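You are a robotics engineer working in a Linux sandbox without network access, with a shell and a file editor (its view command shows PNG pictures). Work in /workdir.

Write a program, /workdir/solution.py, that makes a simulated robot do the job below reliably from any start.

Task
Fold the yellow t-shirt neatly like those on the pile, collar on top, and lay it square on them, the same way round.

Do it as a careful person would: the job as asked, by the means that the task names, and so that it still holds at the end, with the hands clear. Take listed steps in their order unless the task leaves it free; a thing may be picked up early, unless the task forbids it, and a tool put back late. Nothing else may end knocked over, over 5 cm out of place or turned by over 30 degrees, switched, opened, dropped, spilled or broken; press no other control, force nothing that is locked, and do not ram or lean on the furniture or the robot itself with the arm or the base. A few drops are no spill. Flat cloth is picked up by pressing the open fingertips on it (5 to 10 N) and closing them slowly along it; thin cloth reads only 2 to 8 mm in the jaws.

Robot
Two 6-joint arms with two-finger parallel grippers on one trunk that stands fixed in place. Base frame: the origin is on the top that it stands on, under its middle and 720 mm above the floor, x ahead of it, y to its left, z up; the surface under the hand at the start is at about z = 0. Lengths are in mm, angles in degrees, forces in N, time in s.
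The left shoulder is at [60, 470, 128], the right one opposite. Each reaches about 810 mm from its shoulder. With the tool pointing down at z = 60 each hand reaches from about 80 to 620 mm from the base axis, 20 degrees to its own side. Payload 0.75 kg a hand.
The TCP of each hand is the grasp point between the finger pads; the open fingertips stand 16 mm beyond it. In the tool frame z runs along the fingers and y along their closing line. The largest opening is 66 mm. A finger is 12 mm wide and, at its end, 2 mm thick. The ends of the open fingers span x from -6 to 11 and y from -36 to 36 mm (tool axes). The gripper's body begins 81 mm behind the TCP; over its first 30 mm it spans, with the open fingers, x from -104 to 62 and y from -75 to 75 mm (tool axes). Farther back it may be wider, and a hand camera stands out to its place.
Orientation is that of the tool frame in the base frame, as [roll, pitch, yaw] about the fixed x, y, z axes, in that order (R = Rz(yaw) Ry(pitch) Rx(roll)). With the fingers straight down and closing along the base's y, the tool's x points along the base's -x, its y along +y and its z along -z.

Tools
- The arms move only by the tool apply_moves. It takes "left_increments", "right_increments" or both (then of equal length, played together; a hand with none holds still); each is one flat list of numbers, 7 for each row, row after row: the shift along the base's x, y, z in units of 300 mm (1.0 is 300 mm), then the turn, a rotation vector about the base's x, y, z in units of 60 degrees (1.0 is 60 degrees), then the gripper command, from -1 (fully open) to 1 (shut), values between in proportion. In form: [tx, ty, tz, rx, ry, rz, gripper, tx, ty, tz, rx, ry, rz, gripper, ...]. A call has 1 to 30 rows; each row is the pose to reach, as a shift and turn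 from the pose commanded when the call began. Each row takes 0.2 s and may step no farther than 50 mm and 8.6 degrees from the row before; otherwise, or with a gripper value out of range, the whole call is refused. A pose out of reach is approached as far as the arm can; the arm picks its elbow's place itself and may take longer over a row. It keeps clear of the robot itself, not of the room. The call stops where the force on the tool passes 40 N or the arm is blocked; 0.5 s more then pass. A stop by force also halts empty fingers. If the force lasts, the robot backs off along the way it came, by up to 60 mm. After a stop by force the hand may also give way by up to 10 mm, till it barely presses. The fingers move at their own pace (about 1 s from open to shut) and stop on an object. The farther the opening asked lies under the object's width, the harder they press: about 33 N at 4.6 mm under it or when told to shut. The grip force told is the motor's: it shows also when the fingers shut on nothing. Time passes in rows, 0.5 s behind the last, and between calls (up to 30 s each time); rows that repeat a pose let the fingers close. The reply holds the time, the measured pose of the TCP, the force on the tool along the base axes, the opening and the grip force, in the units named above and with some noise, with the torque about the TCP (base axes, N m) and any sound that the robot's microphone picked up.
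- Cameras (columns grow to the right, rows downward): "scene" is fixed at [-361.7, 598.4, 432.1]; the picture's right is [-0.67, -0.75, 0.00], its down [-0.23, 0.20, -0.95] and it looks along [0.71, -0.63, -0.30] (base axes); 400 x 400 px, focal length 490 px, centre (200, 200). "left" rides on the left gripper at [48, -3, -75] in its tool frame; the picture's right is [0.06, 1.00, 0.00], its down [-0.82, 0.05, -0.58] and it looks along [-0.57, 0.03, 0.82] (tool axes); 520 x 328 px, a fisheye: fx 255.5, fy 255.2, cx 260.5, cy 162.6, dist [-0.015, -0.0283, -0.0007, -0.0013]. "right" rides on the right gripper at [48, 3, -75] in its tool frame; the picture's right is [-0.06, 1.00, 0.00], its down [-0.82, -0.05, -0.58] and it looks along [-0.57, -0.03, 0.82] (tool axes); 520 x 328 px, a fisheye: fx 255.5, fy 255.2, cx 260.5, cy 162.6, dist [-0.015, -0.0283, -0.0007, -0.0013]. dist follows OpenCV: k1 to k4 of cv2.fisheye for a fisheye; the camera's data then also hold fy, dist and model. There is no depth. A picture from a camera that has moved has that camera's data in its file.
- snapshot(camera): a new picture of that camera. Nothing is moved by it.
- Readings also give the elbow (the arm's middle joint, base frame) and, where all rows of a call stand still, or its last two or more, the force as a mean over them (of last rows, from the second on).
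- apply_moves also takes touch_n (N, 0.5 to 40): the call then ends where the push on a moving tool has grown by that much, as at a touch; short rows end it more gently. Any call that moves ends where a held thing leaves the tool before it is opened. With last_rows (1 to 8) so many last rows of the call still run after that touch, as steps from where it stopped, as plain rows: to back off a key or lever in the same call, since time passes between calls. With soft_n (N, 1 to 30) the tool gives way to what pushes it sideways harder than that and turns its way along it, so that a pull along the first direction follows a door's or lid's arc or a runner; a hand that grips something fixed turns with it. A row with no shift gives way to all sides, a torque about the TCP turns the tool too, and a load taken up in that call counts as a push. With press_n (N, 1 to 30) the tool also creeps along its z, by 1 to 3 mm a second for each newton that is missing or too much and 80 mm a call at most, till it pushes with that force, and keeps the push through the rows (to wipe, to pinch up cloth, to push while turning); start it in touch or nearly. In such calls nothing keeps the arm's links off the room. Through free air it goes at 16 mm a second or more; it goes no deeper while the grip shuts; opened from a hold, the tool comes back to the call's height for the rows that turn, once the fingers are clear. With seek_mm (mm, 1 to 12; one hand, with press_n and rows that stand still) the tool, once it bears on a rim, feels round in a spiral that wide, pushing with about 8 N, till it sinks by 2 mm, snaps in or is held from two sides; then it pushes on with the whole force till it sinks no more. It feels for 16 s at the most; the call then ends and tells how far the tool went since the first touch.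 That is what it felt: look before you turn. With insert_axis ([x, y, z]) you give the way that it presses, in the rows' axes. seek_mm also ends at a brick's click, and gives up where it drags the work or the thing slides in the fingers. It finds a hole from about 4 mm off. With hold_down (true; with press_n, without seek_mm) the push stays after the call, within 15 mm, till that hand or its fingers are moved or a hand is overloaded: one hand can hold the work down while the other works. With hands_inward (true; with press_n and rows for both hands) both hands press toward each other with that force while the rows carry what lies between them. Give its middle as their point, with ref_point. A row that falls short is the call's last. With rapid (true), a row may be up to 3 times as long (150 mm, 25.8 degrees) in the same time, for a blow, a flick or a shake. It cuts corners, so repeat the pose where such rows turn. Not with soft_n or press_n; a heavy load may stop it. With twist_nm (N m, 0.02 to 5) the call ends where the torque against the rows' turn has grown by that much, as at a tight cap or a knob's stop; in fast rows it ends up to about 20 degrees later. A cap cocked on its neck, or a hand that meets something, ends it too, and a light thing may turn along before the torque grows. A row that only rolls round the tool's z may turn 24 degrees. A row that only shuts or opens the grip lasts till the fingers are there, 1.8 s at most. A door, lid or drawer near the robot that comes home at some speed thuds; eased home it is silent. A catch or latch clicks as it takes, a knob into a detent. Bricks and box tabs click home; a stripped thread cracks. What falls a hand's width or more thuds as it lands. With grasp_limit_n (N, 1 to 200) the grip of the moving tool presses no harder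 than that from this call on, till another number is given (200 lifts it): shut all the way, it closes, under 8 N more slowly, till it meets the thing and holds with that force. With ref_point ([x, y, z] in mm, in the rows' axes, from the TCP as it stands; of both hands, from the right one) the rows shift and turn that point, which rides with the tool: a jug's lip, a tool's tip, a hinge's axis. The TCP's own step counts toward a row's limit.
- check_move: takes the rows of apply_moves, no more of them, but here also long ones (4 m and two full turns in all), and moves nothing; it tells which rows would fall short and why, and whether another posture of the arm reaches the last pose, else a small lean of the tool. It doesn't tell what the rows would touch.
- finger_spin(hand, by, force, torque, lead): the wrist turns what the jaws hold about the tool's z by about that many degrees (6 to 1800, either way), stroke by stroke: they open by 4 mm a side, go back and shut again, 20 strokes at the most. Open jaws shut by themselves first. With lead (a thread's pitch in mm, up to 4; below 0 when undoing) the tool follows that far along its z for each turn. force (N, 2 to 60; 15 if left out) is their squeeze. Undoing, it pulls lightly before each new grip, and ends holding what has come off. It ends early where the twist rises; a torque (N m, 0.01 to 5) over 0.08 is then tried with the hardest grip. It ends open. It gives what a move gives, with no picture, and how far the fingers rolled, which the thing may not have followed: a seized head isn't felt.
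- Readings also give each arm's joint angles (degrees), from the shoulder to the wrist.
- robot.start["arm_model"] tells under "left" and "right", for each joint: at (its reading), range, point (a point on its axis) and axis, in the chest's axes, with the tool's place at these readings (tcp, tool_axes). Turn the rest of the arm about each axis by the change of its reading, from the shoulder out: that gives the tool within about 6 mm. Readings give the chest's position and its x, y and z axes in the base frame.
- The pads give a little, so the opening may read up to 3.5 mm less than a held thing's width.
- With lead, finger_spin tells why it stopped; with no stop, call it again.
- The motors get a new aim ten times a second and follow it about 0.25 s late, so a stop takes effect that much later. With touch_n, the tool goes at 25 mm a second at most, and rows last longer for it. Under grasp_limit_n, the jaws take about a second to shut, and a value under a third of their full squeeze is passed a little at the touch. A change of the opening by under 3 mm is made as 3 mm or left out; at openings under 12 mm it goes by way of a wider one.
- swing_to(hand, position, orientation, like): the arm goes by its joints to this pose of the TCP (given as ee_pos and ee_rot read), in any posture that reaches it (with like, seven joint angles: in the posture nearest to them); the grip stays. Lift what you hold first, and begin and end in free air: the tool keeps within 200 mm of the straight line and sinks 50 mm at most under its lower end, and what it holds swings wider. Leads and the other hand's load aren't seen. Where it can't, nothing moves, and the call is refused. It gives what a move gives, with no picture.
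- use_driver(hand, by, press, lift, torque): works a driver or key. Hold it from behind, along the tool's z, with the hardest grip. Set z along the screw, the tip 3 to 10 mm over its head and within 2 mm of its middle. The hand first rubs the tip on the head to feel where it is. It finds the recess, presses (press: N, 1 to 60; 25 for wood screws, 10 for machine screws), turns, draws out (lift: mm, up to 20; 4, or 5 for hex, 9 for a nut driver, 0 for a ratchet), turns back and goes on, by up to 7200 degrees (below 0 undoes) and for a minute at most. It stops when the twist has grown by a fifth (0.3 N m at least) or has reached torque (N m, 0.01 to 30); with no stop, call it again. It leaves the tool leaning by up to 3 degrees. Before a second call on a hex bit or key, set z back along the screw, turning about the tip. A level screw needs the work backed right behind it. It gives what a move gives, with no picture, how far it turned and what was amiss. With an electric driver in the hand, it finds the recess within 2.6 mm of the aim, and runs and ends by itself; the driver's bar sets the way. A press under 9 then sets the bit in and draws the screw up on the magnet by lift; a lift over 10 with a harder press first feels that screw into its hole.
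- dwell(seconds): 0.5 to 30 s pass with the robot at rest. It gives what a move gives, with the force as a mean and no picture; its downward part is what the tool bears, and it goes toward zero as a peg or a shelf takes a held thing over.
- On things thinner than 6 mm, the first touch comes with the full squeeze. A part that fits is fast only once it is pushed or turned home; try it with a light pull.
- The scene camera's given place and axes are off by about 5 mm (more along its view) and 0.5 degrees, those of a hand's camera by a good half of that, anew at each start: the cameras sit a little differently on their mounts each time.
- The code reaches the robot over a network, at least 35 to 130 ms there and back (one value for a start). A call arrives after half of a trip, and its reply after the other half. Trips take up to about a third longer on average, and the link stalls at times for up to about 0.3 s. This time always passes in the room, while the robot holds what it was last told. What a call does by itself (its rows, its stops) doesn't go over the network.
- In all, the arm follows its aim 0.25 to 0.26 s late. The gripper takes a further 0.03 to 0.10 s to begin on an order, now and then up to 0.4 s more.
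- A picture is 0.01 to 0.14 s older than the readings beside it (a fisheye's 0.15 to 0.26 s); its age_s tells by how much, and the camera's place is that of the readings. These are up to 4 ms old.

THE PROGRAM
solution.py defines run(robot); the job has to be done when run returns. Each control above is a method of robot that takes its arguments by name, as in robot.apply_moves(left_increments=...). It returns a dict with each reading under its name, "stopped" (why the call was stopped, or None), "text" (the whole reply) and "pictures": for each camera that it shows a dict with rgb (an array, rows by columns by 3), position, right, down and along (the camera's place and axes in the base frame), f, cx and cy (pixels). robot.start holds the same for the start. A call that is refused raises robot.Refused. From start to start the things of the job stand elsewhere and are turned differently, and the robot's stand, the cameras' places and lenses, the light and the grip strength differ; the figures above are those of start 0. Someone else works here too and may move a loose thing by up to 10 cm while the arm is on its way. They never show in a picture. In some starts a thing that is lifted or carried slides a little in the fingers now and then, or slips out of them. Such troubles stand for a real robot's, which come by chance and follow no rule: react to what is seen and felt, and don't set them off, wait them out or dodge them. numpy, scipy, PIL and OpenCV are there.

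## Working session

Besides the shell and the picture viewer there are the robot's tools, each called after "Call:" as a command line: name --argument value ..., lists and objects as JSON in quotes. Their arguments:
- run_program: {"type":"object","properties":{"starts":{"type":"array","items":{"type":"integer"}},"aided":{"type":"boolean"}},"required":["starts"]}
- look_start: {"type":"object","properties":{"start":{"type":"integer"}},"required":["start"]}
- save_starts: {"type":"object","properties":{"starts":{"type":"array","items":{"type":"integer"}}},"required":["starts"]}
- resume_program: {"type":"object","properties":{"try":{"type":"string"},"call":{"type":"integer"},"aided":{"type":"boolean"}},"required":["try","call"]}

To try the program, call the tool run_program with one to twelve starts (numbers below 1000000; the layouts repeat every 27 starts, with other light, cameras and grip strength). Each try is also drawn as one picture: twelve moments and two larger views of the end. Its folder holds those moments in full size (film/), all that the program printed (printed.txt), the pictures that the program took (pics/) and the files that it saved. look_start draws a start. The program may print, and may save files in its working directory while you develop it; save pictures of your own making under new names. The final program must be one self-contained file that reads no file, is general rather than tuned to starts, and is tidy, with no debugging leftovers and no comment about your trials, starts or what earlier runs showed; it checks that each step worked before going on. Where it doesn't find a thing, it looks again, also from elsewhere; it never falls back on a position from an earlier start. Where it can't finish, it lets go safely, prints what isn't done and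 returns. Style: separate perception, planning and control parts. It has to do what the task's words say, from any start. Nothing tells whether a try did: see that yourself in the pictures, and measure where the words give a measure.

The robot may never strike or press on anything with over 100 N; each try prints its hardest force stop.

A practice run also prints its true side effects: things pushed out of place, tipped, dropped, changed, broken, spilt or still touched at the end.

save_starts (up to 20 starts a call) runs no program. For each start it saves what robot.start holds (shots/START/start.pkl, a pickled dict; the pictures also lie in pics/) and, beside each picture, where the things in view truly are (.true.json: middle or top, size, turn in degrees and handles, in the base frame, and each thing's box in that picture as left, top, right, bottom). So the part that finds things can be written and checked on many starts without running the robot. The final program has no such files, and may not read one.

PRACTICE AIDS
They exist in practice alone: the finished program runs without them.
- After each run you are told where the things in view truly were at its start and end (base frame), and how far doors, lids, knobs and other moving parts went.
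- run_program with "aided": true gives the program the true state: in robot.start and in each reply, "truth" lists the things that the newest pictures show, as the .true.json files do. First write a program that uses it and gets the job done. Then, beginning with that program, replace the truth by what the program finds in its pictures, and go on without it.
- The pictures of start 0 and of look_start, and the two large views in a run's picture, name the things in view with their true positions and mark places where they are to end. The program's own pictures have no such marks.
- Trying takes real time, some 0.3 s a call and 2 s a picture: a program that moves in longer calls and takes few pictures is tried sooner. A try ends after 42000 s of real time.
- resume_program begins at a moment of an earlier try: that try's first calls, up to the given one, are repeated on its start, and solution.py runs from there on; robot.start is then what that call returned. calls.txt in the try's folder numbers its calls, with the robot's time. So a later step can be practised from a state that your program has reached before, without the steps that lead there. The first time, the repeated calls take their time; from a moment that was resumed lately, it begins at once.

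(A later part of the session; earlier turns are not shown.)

```bash
cd /workdir; cat src/d_planning.py
```

```text
# ---------------------------------------------------------------------------
# Planning: free space and the hands' paths
# ---------------------------------------------------------------------------

# Balls that cover a hand: place from the fingertips in tool axes, and radius.
HAND_BALLS = np.array([
    [0, -36, -4, 8], [0, 36, -4, 8], [0, -42, -55, 18], [0, 42, -55, 18],
    [0, -52, -112, 26], [0, 0, -112, 28], [0, 52, -112, 26], [45, 0, -100, 22],
    [-76, 0, -130, 32], [-35, 0, -140, 32], [0, 0, -165, 36], [0, 0, -215, 36]], float)
BALL_RADII = np.r_[HAND_BALLS[:, 3], [30.0] * 4]
FINGER_BALLS = 4
BALL_TRAVEL = np.outer(np.sign(HAND_BALLS[:, 1]) * (np.arange(len(HAND_BALLS)) < FINGER_BALLS), [0.0, 0.5, 0.0])
POST_FOOT_RADIUS, POST_RADIUS, POST_SLOPE = 55.0, 22.0, 0.3
# The post's foot and the arms' bases as upright blocks: x, y, half side, radius of the corners and height.
BLOCKS = [(0.0, 0.0, 0.0, POST_FOOT_RADIUS, 45.0), (0.0, 0.0, 0.0, 42.0, 100.0),
          *((*SHOULDER[hand][:2], *block) for hand in HANDS for block in [(115.0, 0.0, 99.0), (0.0, 58.0, 160.0)])]
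ELBOW_RADIUS, HAND_GAP = 55.0, 30.0
HOVER, PILE_MARGIN = 45.0, 30.0

# A waypoint: the turn counts from the pinch, the pace is in mm a row, and a rest ends a leg.
# `flipped` tells how far the pinched cloth is turned over; `lean` tips the tool.
# The fingers let go with the last waypoint's `opening`.
Way = namedtuple("Way", "point height turn pace rest flipped lean opening",
                 defaults=(0.0, 40.0, False, 0.0, (0.0, 0.0), PINCH_OPENING))
Stance = namedtuple("Stance", "cost closing yaw tilt")
Path = namedtuple("Path", "tips tools")
Carry = namedtuple("Carry", "grips paths paces rests opening")


def balls(links, opening=FULL_OPENING):
    places = HAND_BALLS[:, :3] + np.multiply.outer(opening - FULL_OPENING, BALL_TRAVEL)
    hand = links.tip[..., None, :] + places @ np.swapaxes(links.tool, -1, -2)
    share = np.array([0.15, 0.3, 0.45, 0.6])[:, None]
    forearm = links.wrist[..., None, :] * (1 - share) + links.elbow[..., None, :] * share
    return np.concatenate([hand, forearm], -2)


def gap_between(first, second, opening=FULL_OPENING):
    """The free distance between two arms' hands and forearms."""
    distances = length(balls(first, opening)[..., :, None, :] - balls(second, opening)[..., None, :, :])
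    return (distances - BALL_RADII[:, None] - BALL_RADII).min((-1, -2))


def robot_distance(points):
    """How far points are from the robot's post and from the bases of its arms."""
    xy, z = points[..., :2], points[..., 2]
    free = length(xy + np.maximum(z - 80.0, 0.0)[..., None] * [POST_SLOPE, 0.0]) - POST_RADIUS
    for x, y, half, radius, height in BLOCKS:
        beside = np.maximum(length(np.maximum(np.abs(xy - [x, y]) - half, 0.0)) - radius, 0.0)
        free = np.minimum(free, np.hypot(beside, np.maximum(z - height, 0.0)))
    return free


def swept(grip):
    return grip.point + grip.sweep * unit(grip.closing)


def cant(grip):
    """How far the hand tips so that its inner finger stands as much higher as the cloth is thick."""
    return np.degrees(grip.thickness / grip.opening)


def pinching_tool(grip, stance):
    lean = np.asarray(stance.tilt)[..., None] * unit(stance.yaw) + cant(grip) * unit(stance.closing)
    return tool_axes(stance.yaw, lean)


def view_pose(hand, tip, lean, spin):
    toward = outward(hand, tip)
    return np.array(tip, float), tool_axes(toward + SIDE[hand] * spin, lean * unit(toward))


class Room:
    """What the hands keep clear of: the table, the walls, the robot's post and the pile."""

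    def __init__(self):
        self.walls = unit(np.array([-90.0, 90.0])), np.full(2, LEAST_SIDE_ROOM)
        self.pile, self.pile_top = None, 0.0

    def wall_distance(self, xy):
        normals, distances = self.walls
        return (distances - xy @ normals.T).min(-1)

    def surface(self, xy, margin=0.0):
        if self.pile is None:
            return np.zeros(np.shape(xy)[:-1])
        return self.pile_top * (self.pile.distance(xy) < margin)

    def clearance(self, links, opening=FULL_OPENING):
        """The least free distance round an arm; only the fingers may touch down."""
        centres = balls(links, opening)
        xy, z = centres[..., :2], centres[..., 2]
        free = np.minimum(self.wall_distance(xy), robot_distance(centres)) - BALL_RADII - 10.0
        above = z - self.surface(xy, BALL_RADII) - BALL_RADII
        elbow = self.wall_distance(links.elbow[..., :2]) - ELBOW_RADIUS
        return np.min([free.min(-1), above[..., FINGER_BALLS:].min(-1), elbow], 0)


class Planner:
    """Chooses how the hands stand to pinch the cloth and how they lean as they carry it."""

    LEANS = np.arange(-45.0, 101.0, 5.0)

    def __init__(self, arms, room):
        self.arms, self.room = arms, room

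    def links(self, hand, tips, tools):
        return self.arms[hand].links(self.arms[hand].joints(tips, tools))

    def feasible(self, hand, tips, tools, opening=FULL_OPENING):
        joints = self.arms[hand].joints(tips, tools)
        return (joint_margin(joints) > 0) & (self.room.clearance(self.arms[hand].links(joints), opening) > 0)

    def stances(self, hand, grip, floor):
        """The stances in which the hand can pinch, best first."""
        skew, flip, tilt = (grid.ravel() for grid in np.meshgrid(
            np.arange(-90.0, 90.0, 10.0), [0.0, 180.0], np.arange(-42.0, 43.0, 7.0)))
        yaw = grip.closing - 90.0 + skew + flip
        tools = pinching_tool(grip, Stance(0.0, grip.closing + skew, yaw, tilt))
        usable = np.all([self.feasible(hand, at_height(grip.point, floor + z), tools) for z in (0.0, HOVER)], 0)
        cost = (np.abs(skew) + np.maximum(np.abs(skew) - 45.0, 0.0) + 0.5 * np.abs(tilt)
                + 7.0 * (1.0 - unit(yaw - grip.inward)[:, 0]))
        order = np.flatnonzero(usable)[np.argsort(cost[usable])]
        return [Stance(cost[i], grip.closing + skew[i], yaw[i], tilt[i]) for i in order]

    def path(self, hand, grip, stance, samples, openings, other_arm=None):
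        """The path through the samples that leans the tool as little as the arm and the other arm allow, or None."""
        tips = samples[:, :3].copy()
        tips[0, :2] = grip.point + grip.sweep * unit(stance.closing)
        yaws = stance.yaw + samples[:, 3] + samples[:, 4] * wrap(2 * (grip.over - stance.closing))
        travelled = np.r_[0.0, np.cumsum(length(np.diff(tips, axis=0)))]
        kept = (np.clip(1.0 - travelled / 300.0, 0.0, 1.0)[:, None] * stance.tilt * unit(yaws)
                + cant(grip) * unit(stance.closing + samples[:, 3]) + samples[:, 5:])
        radial = unit(outward(hand, tips))
        tools = tool_axes(yaws[:, None], kept[:, None] + self.LEANS[:, None] * radial[:, None])
        cost = np.where(self.feasible(hand, tips[:, None], tools, openings[:, None]), np.abs(self.LEANS), np.inf)
        if other_arm:
            gap = gap_between(self.links(hand, tips[:, None], tools), Links(*(part[:, None] for part in other_arm)),
                              openings[:, None])
            cost += np.maximum(HAND_GAP + 6.0 - gap, 0.0) ** 2
        change = np.abs(self.LEANS[:, None] - self.LEANS)
        change = np.where(change <= 10.0, change ** 2, np.inf)
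        total, choices = np.where(self.LEANS == 0.0, 0.0, np.inf), []
        for row in cost[1:]:
            choices.append((total + change).argmin(1))
            total = (total + change).min(1) + row
        if not np.isfinite(total.min()):
            return None
        steps = [total.argmin()]
        for choice in reversed(choices):
            steps.append(choice[steps[-1]])
        leans = self.LEANS[steps[::-1]]
        leans = np.where(leans < 0.0, leans, ndimage.maximum_filter1d(leans, 3))
        leans = ndimage.uniform_filter1d(leans, 3)
        leans[0] = 0.0
        path = Path(tips, tool_axes(yaws, kept + leans[:, None] * radial))
        joints = self.arms[hand].joints(*path)
        return path if np.abs(np.diff(joints, axis=0)).max() < 30.0 and joint_margin(joints).min() > -3.0 else None

    def carry(self, grips, ways):
        """Plan pinching as `grips` tell and going along `ways`; the last leg is that of the opened hands."""
        floors = {hand: float(self.room.surface(grip.point, PILE_MARGIN)) + grip.thickness / 2
                  for hand, grip in grips.items()}
        marks = {hand: np.array([[*swept(grip), floors[hand], 0.0, 0.0, 0.0, 0.0]]
                                + [[*way.point, way.height, way.turn, way.flipped, *way.lean] for way in ways[hand]])
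                 for hand, grip in grips.items()}
        stretches = np.max([length(np.diff(mark, axis=0) * [1, 1, 1, 3, 200, 3, 3]) for mark in marks.values()], 0)
        counts = np.ceil(stretches / 20.0 + 1e-6).astype(int)
        stops = np.r_[0, np.cumsum(counts)]
        samples = {hand: np.stack([np.interp(np.arange(stops[-1] + 1), stops, column) for column in mark.T], -1)
                   for hand, mark in marks.items()}
        lead = next(iter(ways.values()))
        paces = np.repeat([way.pace for way in lead], counts)
        rests = [0] + [stop for stop, way in zip(stops[1:], lead) if way.rest]
        openings = np.where(np.arange(stops[-1] + 1) < rests[-2], 12.0, lead[-1].opening)

        @functools.lru_cache(None)
        def alone(hand, stance):
            return self.path(hand, grips[hand], stance, samples[hand], openings)

        def pinch_poses(hand, stance):
            tips, tools = alone(hand, stance)
            return Path(np.array([at_height(grips[hand].point, floors[hand]), tips[0]]), tools[[0, 0]])

        def together(choice):
            paths = {hand: alone(hand, stance) for hand, stance in choice.items()}
            for other, hand in itertools.permutations(grips, 2):
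                if not self.apart(paths, openings):
                    paths[hand] = self.path(hand, grips[hand], choice[hand], samples[hand], openings,
                                            self.links(other, *paths[other])) or paths[hand]
            return paths if self.apart(paths, openings) else None

        stances = [[(hand, stance) for stance in self.stances(hand, grips[hand], floors[hand])[:60]] for hand in grips]
        choices = sorted(itertools.product(*stances), key=lambda choice: sum(stance.cost for _, stance in choice))
        possible = (dict(choice) for choice in choices if all(alone(*entry) for entry in choice)
                    and self.apart({entry[0]: pinch_poses(*entry) for entry in choice}, np.array([FULL_OPENING, 12.0])))
        best, least = None, np.inf
        for choice in itertools.islice(possible, 40):
            cost = sum(stance.cost for stance in choice.values())
            if cost >= least:
                break
            paths = together(choice)
            if paths:
                leans = np.degrees(np.arccos([min(-path.tools[rests[-2], 2, 2], 1.0) for path in paths.values()]))
                cost += np.sum(np.maximum(leans - 45.0, 0.0))
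                if cost < least:
                    best, least = Carry(grips, paths, paces, rests, lead[-1].opening), cost
        if best is None:
            raise Unreachable("the hands cannot reach that far")
        return best

    def apart(self, paths, opening=FULL_OPENING):
        return len(paths) < 2 or gap_between(*(self.links(hand, *paths[hand]) for hand in HANDS), opening).min() > HAND_GAP

    def parked(self, hand):
        return self.arms[hand].joints(*view_pose(hand, (340, 380 * SIDE[hand], 280), 15, 90))

    def leg(self, starts, ends):
        """How crowded a straight joint move of both arms is, and its paths, with the hands' spins timed best."""
        share = np.linspace(0.0, 1.0, 31)[:, None]
        timings = [np.hstack([share] * 5 + [spin])
                   for spin in (share, np.minimum(2 * share, 1.0), np.maximum(2 * share - 1, 0.0))]
        options = [[starts[hand] + timing * (ends[hand] - starts[hand]) for timing in timings] for hand in HANDS]

        def crowding(pair):
            links = [self.arms[hand].links(joints) for hand, joints in zip(HANDS, pair)]
            spare = [gap_between(*links) - HAND_GAP, *(self.room.clearance(arm) for arm in links)]
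            return (np.minimum(spare, 0.0) ** 2).sum()

        best = min(itertools.product(*options), key=crowding)
        return crowding(best), best

    def route(self, starts, ends):
        """Joint paths of both arms through free air: at once, one after the other, or with one parked between."""
        detours = [[]] + [[{**starts, hand: ends[hand]}] for hand in HANDS] \
            + [[{**pose, hand: self.parked(hand)} for pose in (starts, ends)] for hand in HANDS]
        routes = []
        for stops in detours:
            legs = [self.leg(*pair) for pair in zip([starts] + stops, stops + [ends])]
            routes.append((sum(crowding for crowding, _ in legs), [paths for _, paths in legs]))
            if routes[-1][0] < 50.0:
                break
        return dict(zip(HANDS, np.concatenate(min(routes, key=lambda route: route[0])[1], 1)))


# ---------------------------------------------------------------------------
# Planning: what to do with the cloth
# ---------------------------------------------------------------------------

REACH = 725.0
PINCH_DEPTH = 14.0
SLEEVE_GAP = 446.0
SLEEVE_HANG, HEM_HANG = 315.0, 410.0
SAG, DRAWN = 100.0, 105.0
LET_GO, RETREAT = 5.0, 60.0
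FOLD_ROUND = 10.0
AHEAD = 7.0
LEAST_OPENING = 30.0


def choose_placement(room, width):
    """Where the flat shirt is to lie so that the hands reach all its folds with most to spare."""
    x, y, toward = (grid.ravel() for grid in np.meshgrid(
        np.arange(240.0, 480.0, 8.0), np.arange(-20.0, 240.0, 8.0), np.arange(85.0, 128.0, 2.5)))
    centres = np.stack([x, y], -1)
    axes = unit(np.stack([toward - 90.0, toward], -1))

    def place(*points):
        return centres[:, None] + np.array(points) @ axes

    def reach(hand, *points):
        return REACH - length(place(*points) - SHOULDER[hand][:2])

    near = np.array([-1, 1])
    hem, sleeve = HEM + PINCH_DEPTH * unit(HEM_INWARD), SLEEVE + PINCH_DEPTH * unit(SLEEVE_INWARD)
    hung = hem + [0.0, HEM_HANG + 20.0]
    outline = place(*SHIRT.points[::3])
    margins = [reach("right", hem, hem * near), reach("left", sleeve),
               reach("left", [width / 2 - 12.0, hem[1]]) + 15.0, reach("right", [12.0 - width / 2, 185.0]),
               room.wall_distance(place(hem, sleeve)) - 45.0,
               room.pile.distance(outline) - 5.0, room.pile.distance(place(hem * near)) - 45.0,
               length(outline) - POST_FOOT_RADIUS - 20.0, length(place(sleeve * near)) - 125.0,
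               reach("right", hung * near) - 10.0]
    best = np.hstack(margins).min(1).argmax()
    return Shape(centres[best], toward[best])


def letting_go(last, floor, comb=(0.0, 0.0)):
    """Come to rest over the end of a way, open, move on by `comb` to flatten the pinched cloth, and rise."""
    last = last._replace(height=floor + LET_GO, pace=22.0, rest=False)
    combed = last._replace(point=last.point + comb)
    return [last._replace(rest=True), combed, combed._replace(height=floor + RETREAT, pace=40.0, rest=True)]


def dragging(room, grip, escape, extra_turn):
    """Pull a corner out toward `escape`, let the shirt hang from it and trail it over the table."""
    start = np.array([260.0, -10.0])
    toward = next((angle for angle in np.arange(50.0, 90.0, 2.0)
                   if room.wall_distance(start + 470.0 * unit(angle)) > 110.0), 90.0)
    turn = wrap(toward + 180.0 - grip.inward) + extra_turn
    clear = grip.point + 80.0 * unit(escape)
    floor = float(room.surface(grip.point, PILE_MARGIN))
    return [Way(grip.point + 20.0 * unit(escape), 2 * floor + 35.0), Way(clear, 3 * floor + 100.0),
            Way(0.8 * clear + 0.2 * start, 300.0, 0.4 * turn, 45.0), Way(start, 520.0, turn, 45.0, True),
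            Way(start + 60.0 * unit(toward), 450.0, turn, 35.0), Way(start + 430.0 * unit(toward), 60.0, turn, 45.0),
            *letting_go(Way(start + 470.0 * unit(toward), 0.0, turn), 0.0)]


def far_pair(outline, held):
    """A corner that a hand has just let go, and a far one that hung from it.

    Hung from one hand, the other sleeve trails on the outer side; hung from two, it is the sharpest corner below.
    """
    def promise(pair):
        anchor, corner = pair
        return length(corner.point - anchor.point) + (0.6 * corner.point[0] if len(held) == 1 else -4.0 * corner.angle)

    corners = outline.corners()
    anchors = [min(corners, key=lambda corner: length(corner.point - point)) for point in held]
    pairs = [(anchor, corner) for anchor in anchors for corner in corners
             if length(corner.point - anchor.point) > (380.0 if len(held) == 1 else 300.0) and length(corner.point - held).min() > 150.0]
    return max(pairs, key=promise, default=None)


def span(points):
    """The middle, heading and length of the line from the right hand's point to the left's."""
    across = points["left"] - points["right"]
    return points["right"] + across / 2, 90.0 + wrap(heading(across) - 90.0), length(across)


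def hanging(room, grips, tops, height, closings=None, flipped=0.0, lean=np.zeros(2)):
    """Lift the cloth with both hands until it hangs free, and bring them over `tops`.

    The hands end up closing along `closings` if they are given; the left one ends up tipped by `lean`.
    """
    first, last = span({hand: swept(grip) for hand, grip in grips.items()}), span(tops)
    ways = {}
    for hand, grip in grips.items():
        turn = last[1] - first[1]
        if closings:
            turn += wrap(2 * (closings[hand] - grip.closing - turn)) / 2
        ways[hand] = [Way(swept(grip), float(room.surface(grip.point, PILE_MARGIN)) + 40.0, pace=30.0,
                          flipped=0.2 * flipped)]
        for share, lift, pace in [(0.1, 0.55, 45.0), (0.3, 0.95, 45.0), (0.57, 1.0, 45.0), (0.85, 1.0, 45.0),
                                  (1.0, 1.0, 30.0)]:
            middle, across, gap = (a + share * (b - a) for a, b in zip(first, last))
            ways[hand].append(Way(middle + SIDE[hand] * gap / 2 * unit(across), lift * height, share * turn,
                                  pace, share == 1.0, 0.5 * flipped, share * lean * (hand == "left")))
    return ways


def laying(room, grips, ends, toward, hang, drag, closings=None, flipped=0.0, comb=0.0):
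    """Let the shirt hang from both hands, and draw it out on the table along `toward` to end at `ends`."""
    forth = unit(toward)
    ways = hanging(room, grips, {hand: end - (hang + drag - 20.0) * forth for hand, end in ends.items()},
                   hang + 25.0, closings, flipped)
    for hand, way in ways.items():
        low = Way(ends[hand] - (drag + 25.0) * forth, 40.0, way[-1].turn, flipped=flipped)
        way += [way[-1]._replace(point=way[-1].point + 40.0 * forth, height=hang - 25.0, rest=False),
                low, *letting_go(low._replace(point=ends[hand]), 0.0, comb * forth)]
    return ways


def lowering(first, last, forth, hang, floor):
    """Lay cloth that hangs at one waypoint down along `forth` up to another, without pulling it over its bed."""
    return [Way(last.point - (1.0 - ahead) * hang * forth, floor + rise * hang, last.turn, 30.0, False,
                first.flipped + ahead * (last.flipped - first.flipped),
                first.lean + ahead * np.subtract(last.lean, first.lean))
            for ahead, rise in [(0.0, 1.0), (0.3, 0.78), (0.6, 0.52), (0.85, 0.28)]]


def stacking(room, grips, packet, dodge, comb):
    """Let the folded shirt hang from its collar's end, and lay it on the pile from its folded edge on.

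    The left hand tips by `dodge` to get round the robot's post. Close to the robot the fingers open less.
    """
    forth = unit(room.pile.heading)
    spots = {hand: packet.local(swept(grip)) for hand, grip in grips.items()}
    hang = np.mean([spot[1] for spot in spots.values()]) + packet.length / 2

    def spare(point):
        return robot_distance(at_height(point, room.pile_top)) - 22.0

    aside = np.clip(LEAST_OPENING / 2 - spare(room.pile.place(spots["right"])), 0.0, 12.0)
    ends = {hand: room.pile.place(spot + [-aside, AHEAD]) for hand, spot in spots.items()}
    opening = np.clip(2.0 * min(map(spare, ends.values())), LEAST_OPENING, PINCH_OPENING)
    ways = hanging(room, grips, {hand: end - (hang - 10.0) * forth for hand, end in ends.items()},
                   room.pile_top + hang + 25.0, lean=-dodge * forth)
    for hand, way in ways.items():
        last = Way(ends[hand], 0.0, way[-1].turn, lean=0.3 * way[-1].lean, opening=opening)
        stroke = np.clip(spare(last.point) - opening / 2, 0.0, comb) * -unit(grips[hand].closing + last.turn)
        way += [*lowering(way[-1], last, forth, hang - 10.0, room.pile_top + 5.0),
                *letting_go(last, room.pile_top + 12.0, stroke)]
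    return ways


def halving(grip, strip, size):
    """Lift the strip by a shoulder, which draws its hem within easy reach, and lay the shoulder on the hem.

    The upper half comes out `size` long.
    """
    forth, start = -unit(strip.heading), swept(grip)
    across, along = strip.local(start)
    upper = size - (strip.length / 2 - along)
    top = Way(start - 10.0 * forth, SAG + DRAWN, pace=35.0, rest=True, flipped=0.5)
    aside = 6.0 * np.sign(across) * unit(strip.heading - 90.0)
    last = Way(start + aside + (2 * upper + FOLD_ROUND - DRAWN) * forth, 0.0, flipped=1.0)
    return [Way(top.point, 40.0, pace=30.0, flipped=0.2), top,
            *lowering(top, last, forth, upper, 10.0), *letting_go(last, 12.0, 45.0 * forth)]


def folding(grip, frame, fold):
    """A low arc that rolls the cloth over until its folded edge lies on the fold line."""
    beyond, normal = beyond_fold(frame.local(grip.point), *fold)
    start, end = swept(grip), grip.point + (2 * beyond - 4.0) * (frame.place(-normal) - frame.centre)
    top = min(37.0 + 0.28 * length(end - start), 90.0)
    arc = [(0.06, 0.55, 0.2), (0.25, 0.9, 0.45), (0.5, 1.0, 0.7), (0.75, 0.85, 0.9), (0.93, 0.6, 1.0)]
    return [*(Way(start + share * (end - start), rise * top, pace=32.0, flipped=flipped)
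              for share, rise, flipped in arc), *letting_go(Way(end, 0.0, flipped=1.0), 7.0)]
```

```bash
cd /workdir; cat src/e_control.py
```

```text
# ---------------------------------------------------------------------------
# Control
# ---------------------------------------------------------------------------

# Camera stations of both hands: fingertips, outward lean, spin.
LOOK = [(((420, 200, 370), 25, 160), ((420, -150, 350), 28, 160)),
        (((220, 190, 300), 15, 150), ((170, -200, 310), 15, 150)),
        (((440, 100, 360), 35, 125), ((440, -120, 370), 35, 125))]
LOOK_AGAIN = [(((330, 120, 360), 25, 160), ((330, -150, 350), 25, 160)),
              (((400, 200, 280), 0, 90), ((400, -170, 280), 0, 90)),
              (((80, 150, 220), 25, 160), ((80, -150, 230), 25, 160)),
              (((-60, 250, 220), 0, 125), ((-60, -250, 230), 0, 125))]
SURVEY = [(((420, 130, 180), 35, 90), ((420, -150, 180), 35, 90)),
          (((400, 200, 200), 0, 0), ((400, -170, 200), 0, 0)),
          (((410, 190, 250), 10, -80), ((410, -170, 250), 10, -80))]

ROW_SHIFT, ROW_TURN, CALL_ROWS = 46.0, 8.0, 30
HOLDING_WIDTH = 0.6


def tcp(links):
    return links.tip - TCP_TO_TIP * links.tool[..., 2]


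def subdivided(rows, parts):
    steps = np.arange((len(rows) - 1) * parts + 1) / parts
    return np.stack([np.interp(steps, np.arange(len(rows)), column) for column in rows.T], -1)


class Hands:
    """Moves both arms along joint paths, pinches and releases, and takes pictures."""

    def __init__(self, robot, room):
        self.robot, self.room, self.reading = robot, room, robot.start
        self.arms = {hand: Arm(hand) for hand in HANDS}
        self.planner = Planner(self.arms, room)
        self.aims = {hand: self.joints(hand) for hand in HANDS}
        self.openings = dict.fromkeys(HANDS, FULL_OPENING)
        self.adrift = set(HANDS)
        self.fingers = {}

    def joints(self, hand):
        mirror = -SIDE[hand]
        return np.delete(self.reading[hand + "_joint angles"], 2) * [mirror, 1, 1, mirror, 1, mirror]

    def tip(self, hand):
        return self.arms[hand].links(self.joints(hand)).tip

    def holding(self, hand):
        return self.reading[hand + "_grip_width"] > HOLDING_WIDTH

    def play(self, rows):
        """Send rows of joint angles, in as many calls as they need."""
        while len(next(iter(rows.values()))):
            increments = {}
            for hand, joints in rows.items():
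                origin, links = forward(hand, self.aims[hand]), forward(hand, joints[:CALL_ROWS])
                grip = np.full(len(links.tip), 1.0 - 2.0 * self.openings[hand] / FULL_OPENING)
                increments[hand] = np.c_[(tcp(links) - tcp(origin)) / 300.0,
                                         rotation_between(origin.tool, links.tool) / 60.0, grip]
            turned = np.max([length(values[:, 3:6]) for values in increments.values()], 0) * 60.0
            count = np.argmax(np.r_[turned, 180.0] > 170.0)
            self.reading = self.robot.apply_moves(**{hand + "_increments": values[:count].ravel().tolist()
                                                     for hand, values in increments.items()})
            if self.reading["stopped"] or "out of reach" in self.reading["text"]:
                self.aims.update({hand: self.joints(hand) for hand in rows})
                self.adrift.update(rows)
                raise Setback(self.reading["stopped"] or "a hand fell short of its path")
            self.aims.update({hand: joints[count - 1] for hand, joints in rows.items()})
            rows = {hand: joints[count:] for hand, joints in rows.items()}

    def follow(self, paths, paces=ROW_SHIFT, wait_before=0, wait_after=0):
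        """Go from the present aims along joint paths of equal length."""
        paths = {hand: subdivided(np.vstack([self.aims[hand], joints]), 4) for hand, joints in paths.items()}
        paces, needs = np.repeat(paces, 4) if np.ndim(paces) else paces, []
        for hand, joints in paths.items():
            links = forward(hand, joints)
            needs += [length(np.diff(tcp(links), axis=0)) / np.minimum(paces, ROW_SHIFT),
                      length(rotation_between(links.tool[:-1], links.tool[1:])) / ROW_TURN]
        clock = np.r_[0.0, np.cumsum(np.max(needs, 0) + 1e-6)]
        ticks = np.linspace(0.0, clock[-1], int(np.ceil(clock[-1])) + 1)[1:]
        ticks = np.r_[[0.0] * wait_before, ticks, [clock[-1]] * wait_after]
        self.play({hand: np.stack([np.interp(ticks, clock, column) for column in joints.T], -1)
                   for hand, joints in paths.items()})

    def travel(self, goals, descents=None):
        """Go through free air with open hands and come to rest; a hand without a goal is parked."""
        goals = {hand: goals[hand] if hand in goals else self.planner.parked(hand) for hand in HANDS}
        ends = {**goals, **(descents or {})}
        self.openings = dict.fromkeys(HANDS, FULL_OPENING)
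        self.follow({hand: np.vstack([joints, np.linspace(goals[hand], ends[hand], 5)])
                     for hand, joints in self.planner.route(self.aims, goals).items()}, wait_after=3)

    def bend_elbows(self):
        """Get a stretched arm to bend the usual way: with the wrist at its limit it cannot bend the other."""
        for hand in HANDS:
            joints = self.aims[hand].copy()
            if joints[2] < 20.0:
                joints[2], joints[4] = max(joints[2], 11.2), 126.0
                self.follow({hand: np.linspace(joints, joints + [0, -15, 30, 0, 0, 0], 10)}, 20.0)

    def anchor(self):
        """Tell the robot the aims outright, where its own may have come to differ from them."""
        for hand in sorted(self.adrift):
            links = forward(hand, self.aims[hand])
            angles = Rotation.from_matrix(links.tool).as_euler("xyz", degrees=True)
            self.reading = self.robot.swing_to(hand=hand, position=tcp(links).tolist(), orientation=angles.tolist(),
                                               like=list(self.reading[hand + "_joint angles"]))
        self.adrift.clear()

    def view(self, hand):
        return View(self.arms[hand], self.robot.snapshot(camera=hand)["pictures"][hand], self.joints(hand))

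    def views(self, stations):
        views = []
        for station in stations:
            self.travel({hand: self.arms[hand].joints(*view_pose(hand, *pose)) for hand, pose in zip(HANDS, station)})
            views += [self.view(hand) for hand in HANDS]
        for view in views:
            self.fingers[view.arm.hand] = self.fingers.get(view.arm.hand, True) & ~view.open
        self.anchor()
        return views

    def stations_over(self, pile):
        """Camera stations from which the right hand sees the pile from above."""
        poses = [((*pile.centre + shift, 330), 0, spin) for shift, spin in [((80, 0), 90), ((-80, 60), 160)]]
        return [(LOOK[1][0], pose) for pose in poses if self.planner.feasible("right", *view_pose("right", *pose))]

    def press_depth(self, hand, point):
        """How far to aim under the cloth for a push of some 8 N: the arm is softer the farther it reaches.

        On the pile the fingers stay above the other shirts.
        """
        if self.room.surface(point[:2], PILE_MARGIN):
            return -10.0
        return np.clip(length(point[:2] - SHOULDER[hand][:2]) / 100.0, 2.5, 7.0)

    def pinch(self, plan, outline):
        """Look closely, press the open fingertips on the cloth and shut them. Returns the corrections."""
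        grips = plan.grips
        poses = {hand: (at_height(grips[hand].point, path.tips[0, 2]), path.tools[0])
                 for hand, path in plan.paths.items()}
        hovers = {hand: self.arms[hand].joints(tip + HOVER * UP, tool) for hand, (tip, tool) in poses.items()}
        self.travel({hand: joints - [0, 8, 0, 0, 0, 0] for hand, joints in hovers.items()}, hovers)
        shifts, lags, goals, depths = {}, {}, {}, {}
        for hand, (tip, _) in poses.items():
            shifts[hand] = at_height(outline.shift_in(self.view(hand), self.fingers[hand], grips[hand]), 0.0)
            lags[hand], depths[hand] = self.tip(hand) - (tip + HOVER * UP), self.press_depth(hand, tip)
            goals[hand] = tip + shifts[hand] - lags[hand] - depths[hand] * UP
        self.openings.update({hand: grip.opening for hand, grip in grips.items()})
        heights, paces = np.array([25.0, 12.0, 0.0]), np.array([25.0, 13.0, 12.0])
        for _ in range(5):
            self.follow({hand: self.arms[hand].joints(goals[hand] + heights[:, None] * UP, tool)
                         for hand, (_, tool) in poses.items()}, paces)
            held_up = {hand: (self.tip(hand) - goals[hand] - lags[hand])[2] for hand in poses}
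            if all(held_up[hand] > 0.55 * depths[hand] for hand in poses):
                break
            for hand in poses:
                goals[hand] = goals[hand] - (depths[hand] - held_up[hand]) * UP
            heights, paces = np.zeros(1), 12.0
        self.openings.update(dict.fromkeys(poses, 0.0))
        shares = np.array([[0.35], [0.7], [1.0]])[-3 if any(grip.sweep for grip in grips.values()) else -1:]
        self.play({hand: self.arms[hand].joints(goals[hand] + shares * (plan.paths[hand].tips[0] - tip), tool)
                   for hand, (tip, tool) in poses.items()})
        if len(shares) > 1:
            self.play({hand: self.aims[hand][None] for hand in poses})
        if not all(self.holding(hand) for hand in poses):
            raise Setback("the fingers caught no cloth")
        return shifts

    def carry(self, plan, outline):
        """Pinch the cloth, take it along the planned paths, and let go before their last leg."""
        shifts = self.pinch(plan, outline)
        paths = {hand: leading(hand, self.arms[hand].joints(path.tips + shifts[hand], path.tools))
                 for hand, path in plan.paths.items()}
        for first, last in zip(plan.rests, plan.rests[1:]):
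            releasing = last == plan.rests[-1]
            if releasing:
                self.openings.update(dict.fromkeys(paths, plan.opening))
            self.follow({hand: joints[first + 1:last + 1] for hand, joints in paths.items()},
                        plan.paces[first:last], wait_before=int(releasing))
            if not releasing and not all(self.holding(hand) for hand in paths):
                raise Setback("the cloth slipped out of the fingers")

    def upright(self, hand, height):
        """Joint angles that put the hand at a height over its spot, as upright as it can stand there."""
        links = self.arms[hand].links(self.aims[hand])
        tip = at_height(links.tip[:2], height + self.room.surface(links.tip[:2], 40.0))
        toward = outward(hand, tip)
        tools = tool_axes(toward - self.aims[hand][5], np.arange(0.0, 101.0, 5.0)[:, None] * unit(toward))
        usable = self.planner.feasible(hand, tip, tools)
        return self.arms[hand].joints(tip, tools[usable.argmax()]) if usable.any() else self.aims[hand]

    def let_go(self):
        """Put down whatever the hands hold and lift them clear, as far as they can move."""
        shut = [hand for hand in HANDS if self.openings[hand] == 0.0]
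        high = [hand for hand in shut if self.holding(hand) and self.tip(hand)[2] > 90.0]
        if high:
            with contextlib.suppress(Setback, self.robot.Refused):
                self.follow({hand: np.linspace(self.aims[hand], self.upright(hand, 70.0), 20) for hand in high})
        self.openings.update(dict.fromkeys(shut, PINCH_OPENING))
        rises = {hand: np.linspace(np.zeros(6), [0.0, 8.0 * (self.tip(hand)[2] < 150.0), 0.0, 0.0, 0.0, 0.0], 5)
                 for hand in HANDS}
        with contextlib.suppress(Setback, self.robot.Refused):
            self.follow({hand: self.aims[hand] - rises[hand] for hand in HANDS}, wait_before=1)
```

```bash
cd /workdir; head -c 28000 src/f_job.py
```

```text
# ---------------------------------------------------------------------------
# The job
# ---------------------------------------------------------------------------

STEP_LIMIT = 50
HEM_FITS, SHIRT_FITS = 7.0, 13.0


class Job:
    """Looks at the shirt, checks the last step, and has the hands do the next."""

    TAPER, OPENING, COMB, HEM_COMB = 1.8, 56.0, 15.0, 0.0

    def __init__(self, robot):
        self.room = Room()
        self.hands = Hands(robot, self.room)
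        self.stage = self.survey
        self.reference = self.placement = None
        self.shapes, self.held, self.misses = [], [], []
        self.lays = self.tries = 0

    def enter(self, stage):
        self.stage, self.tries = stage, 0

    def require(self, condition, trouble):
        """Begin anew with spreading the shirt unless the condition holds."""
        if not condition:
            self.enter(self.spread)
            raise Setback(trouble)

    # Looking

    def survey(self):
        self.hands.bend_elbows()
        views = self.hands.views(LOOK + LOOK_AGAIN + SURVEY)
        calibrate(self.hands.arms, views)
        self.reference = table_texture(views)
        self.room.walls = find_walls(views)
        self.room.pile, self.room.pile_top = find_pile(views)
        self.placement = choose_placement(self.room, self.room.pile.width)
        self.enter(self.spread)

    def views(self, stations):
        views = self.hands.views(stations)
        for view in views:
            register(view, self.reference)
        return views

    def outline(self, views, thickness):
        """The shirt's outline, on the table or on the pile."""
        outline = Outline(views, thickness)
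        bed = float(self.room.surface(outline.centre))
        return Outline(views, bed + thickness) if bed else outline

    def look(self, thickness, stations=LOOK):
        """See where the pile and the shirt lie now; where the shirt is not all seen, look from elsewhere too."""
        views = self.views(stations)
        pile = follow_pile(views, self.room.pile, self.room.pile_top) or self.room.pile
        moved, self.room.pile = length(pile.centre - self.room.pile.centre) > 20.0, pile
        if moved:
            self.placement = choose_placement(self.room, pile.width)
        try:
            outline = self.outline(views, thickness)
            if outline.poorly_seen < 0.02:
                return outline
        except Setback:
            pass
        return self.outline(views + self.views(LOOK_AGAIN), thickness)

    # Moving the cloth

    def attempt(self, outline, options):
        """Carry out the first of the options, pairs of grips and ways, that the hands can reach."""
        for grips, ways in options:
            spots = np.array([grip.point for grip in grips.values()])
            if sum(length(spots[:, None] - miss).min(1).max() < 25.0 for miss in self.misses) >= 2:
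                continue
            try:
                plan = self.hands.planner.carry(grips, ways)
            except Unreachable:
                continue
            self.misses.append(spots)
            self.hands.carry(plan, outline)
            self.misses.clear()
            return [way[-1].point for way in ways.values()]
        self.misses.clear()
        raise Unreachable("the hands cannot reach the shirt as it lies")

    def drag(self, outline, corners):
        """Hang the shirt from one corner and trail it out on the table."""
        self.lays = 0
        self.held = self.attempt(outline, (
            ({"left": grip}, {"left": dragging(self.room, grip, grip.inward + 180.0 + swerve, more)})
            for grip in map(outline.grip, corners)
            for swerve in (0.0, -45.0, 45.0, -90.0, 90.0) for more in (0.0, 360.0, -360.0)))

    def lay_by_ends(self, outline, corners):
        """Hold the shirt by two corners, and lay it out away from the robot."""
        grips = dict(zip(HANDS, sorted(map(outline.grip, corners), key=lambda grip: -grip.point[1])))
        gap = min(length(grips["left"].point - grips["right"].point) + 10.0, SLEEVE_GAP)
        pile_side = max(self.room.pile.place([side * self.room.pile.width / 2, self.room.pile.length / 2])[1]
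                        for side in (1, -1))
        middle = np.array([min(self.room.wall_distance(np.array([300.0, 0.0])) + 225.0, 590.0),
                           np.clip(pile_side + 185.0, 70.0, 130.0)])
        ends = {hand: middle + [0.0, SIDE[hand] * gap / 2] for hand in HANDS}
        closings = {hand: -15.0 * SIDE[hand] for hand in HANDS}
        self.lays += 1
        self.held = self.attempt(outline, ((grips, laying(self.room, grips, ends, 0.0, SLEEVE_HANG, drag, closings))
                                           for drag in (90.0, 40.0, 0.0)))

    def lay_by_hem(self, outline, shape):
        """Hold the shirt by its hem corners, and lay it in its place the other side up."""
        axis, frame = shape.frame.heading, self.placement.frame
        grips = [outline.edge_grip(shape.corner(HEM, HEM_INWARD, side), axis + side * 45.0, axis)
                 for side in (1, -1)]
        grips = dict(zip(HANDS, sorted(grips, key=lambda grip: -grip.point[1])))
        gap = length(swept(grips["left"]) - swept(grips["right"])) + 2.0
        ends = {hand: frame.place([SIDE[hand] * gap / 2, HEM[1] + 25.0]) for hand in HANDS}
        self.attempt(outline, ((grips, laying(self.room, grips, ends, frame.heading + 180.0, HEM_HANG - 10.0, drag,
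                                              flipped=1.0, comb=comb))
                               for drag in (70.0, 45.0, 20.0, -10.0) for comb in {self.HEM_COMB: 0, 0.0: 0}))

    def fold_side(self, outline, frame, fold, sleeve, hem):
        """Roll a side over the fold line: the left hand takes the sleeve, the right one the hem."""
        side, along = round(unit(fold[0])[0]), frame.local(outline.points)[:, 1]
        toward = frame.heading + 90.0 * side
        sleeves = [outline.edge_grip(outline.outermost(toward + 180.0, along > 60.0), toward, toward)]
        hems = [outline.edge_grip(outline.outermost(toward + 135.0 * side, along < 0.0),
                                  frame.heading + side * 45.0, toward)]
        hems += [outline.edge_grip(outline.outermost(toward + 180.0, np.abs(along - level) < 6.0), toward, toward)
                 for level in np.maximum(HEM[1], along.min() - 10.0) + np.array([35.0, 55.0, 75.0])]
        options = [{hand: grip for hand, grip in zip(HANDS, pair) if grip}
                   for pair in itertools.product(sleeves if sleeve else [None], hems if hem else [None])]
        self.attempt(outline, ((grips, {hand: folding(grip, frame, fold) for hand, grip in grips.items()})
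                               for grips in options))

    def fold_half(self, outline, strip):
        """Take the strip by its shoulders and lay them on its hem."""
        grips = {hand: outline.shoulder_grip(strip, SIDE[hand]) for hand in HANDS}
        self.attempt(outline, [(grips, {hand: halving(grip, strip, self.room.pile.length + 7.0)
                                        for hand, grip in grips.items()})])

    def lay_on_pile(self, outline, packet):
        """Take the folded shirt by both sides, and lay it on the pile."""
        pairs = [{hand: outline.side_grip(packet, -SIDE[hand], opening) for hand in HANDS}
                 for opening in (self.OPENING, 50.0)]
        self.attempt(outline, ((grips, stacking(self.room, grips, packet, dodge, comb))
                               for grips in pairs for dodge in (0.0, 20.0, 40.0) for comb in (self.COMB, 0.0)))

    # The stages

    def spread(self):
        """Take the next step toward a shirt that lies flat and face down in its place."""
        outline = self.look(3.0)
        held, self.held = self.held, []
        self.shapes = [self.placement.fitted(outline)]
        frame = self.shapes[0].frame
        if self.shapes[0].misfit(outline) < SHIRT_FITS and abs(wrap(frame.heading - self.placement.frame.heading)) < 12.0:
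            if neckline_strength(outline.views, "yellow", frame.place([0.0, COLLAR[1]]), frame.heading, 3.0) > FRONT_SEAM:
                return self.drag(outline, [outline.outermost(frame.heading + 75.0)])
            self.enter(self.fold_sides)
            return self.fold_sides(outline)
        misfit, shape = find_hem(outline)
        pair = far_pair(outline, held) if self.lays < 3 else None
        try:
            if misfit < HEM_FITS:
                return self.lay_by_hem(outline, shape)
            if pair:
                return self.lay_by_ends(outline, pair)
        except Unreachable:
            pass

        def awkwardness(corner):
            return (corner.angle + 0.8 * abs(wrap(outward("left", outline.centre) - corner.inward))
                    + 200.0 * any(length(corner.point - point) < 100.0 for point in held))

        self.drag(outline, sorted(outline.corners(), key=awkwardness))

    def fold_sides(self, outline=None):
        """Fold in the far side and then the near one, until nothing stands out.

        The strip is made a little wider at its hem, so that a pinch at the folded shirt's side gets both halves.
        """
        outline = outline or self.look(6.0)
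        shape = min((shape.fitted(outline) for shape in self.shapes), key=lambda shape: shape.misfit(outline))
        self.shapes, points = [shape], shape.frame.local(outline.points)
        half = self.room.pile.width / 2 + 2.0
        near = np.clip(2 * half - shape.folds[0][1], half - 18.0, half + 18.0) if shape.folds else half
        for index, fold in enumerate([(self.TAPER, half), (180.0 - self.TAPER, near)]):
            outside = points[beyond_fold(points, *fold)[0][:, 0] > 25.0, 1]
            sleeve, hem = (outside > 0.0).any(), (outside < -100.0).any()
            if sleeve or hem:
                self.tries += 1
                self.require(self.tries <= 5, "the sides do not stay folded")
                if index == len(shape.folds):
                    self.shapes.append(shape.folded_along(fold))
                return self.fold_side(outline, shape.frame, fold, sleeve, hem)
        self.enter(self.halve)
        self.halve(outline)

    def halve(self, outline=None):
        outline = outline or self.look(8.0)
        strip = outline.long_box(self.shapes[0].frame.heading)
        self.require(strip.length > 380.0 and strip.width < self.room.pile.width + 45.0,
                     "the folded sides do not make a straight strip")
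        self.fold_half(outline, strip)
        self.enter(self.stack)

    def stack(self):
        """Carry a neatly folded shirt to the pile; the job is done once it is seen to lie neatly there."""
        outline = self.look(14.0, LOOK + self.hands.stations_over(self.room.pile))
        arrived = bool(self.room.surface(outline.centre))
        toward = self.room.pile.heading if arrived else self.shapes[0].frame.heading + 180.0
        packet = Packet(outline, toward, self.room.pile)
        flaw = (packet.fold_flaw() or packet.place_flaw()) if arrived else packet.fold_flaw(leeway=1.3)
        if flaw:
            print("Starting again:", flaw)
            self.enter(self.spread)
            self.drag(outline, [outline.outermost(packet.box.heading + turn) for turn in (0.0, 45.0, -45.0)])
        elif arrived:
            self.hands.travel({})
            self.enter(None)
        else:
            self.lay_on_pile(outline, packet.box)

    def step(self):
        """Run the present stage. After a setback the hands let go, so that the next step starts with a new look."""
        try:
            return self.stage()
        except (Setback, self.hands.robot.Refused) as trouble:
            print("Setback:", trouble)
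            if isinstance(trouble, Unreachable):
                self.enter(self.spread)
        self.hands.let_go()


def run(robot):
    job = Job(robot)
    for _ in range(STEP_LIMIT):
        job.step()
        if job.stage is None:
            print("The yellow t-shirt lies folded on the pile.")
            return
    print("Not done: the yellow t-shirt does not lie neatly folded on the pile.")
```

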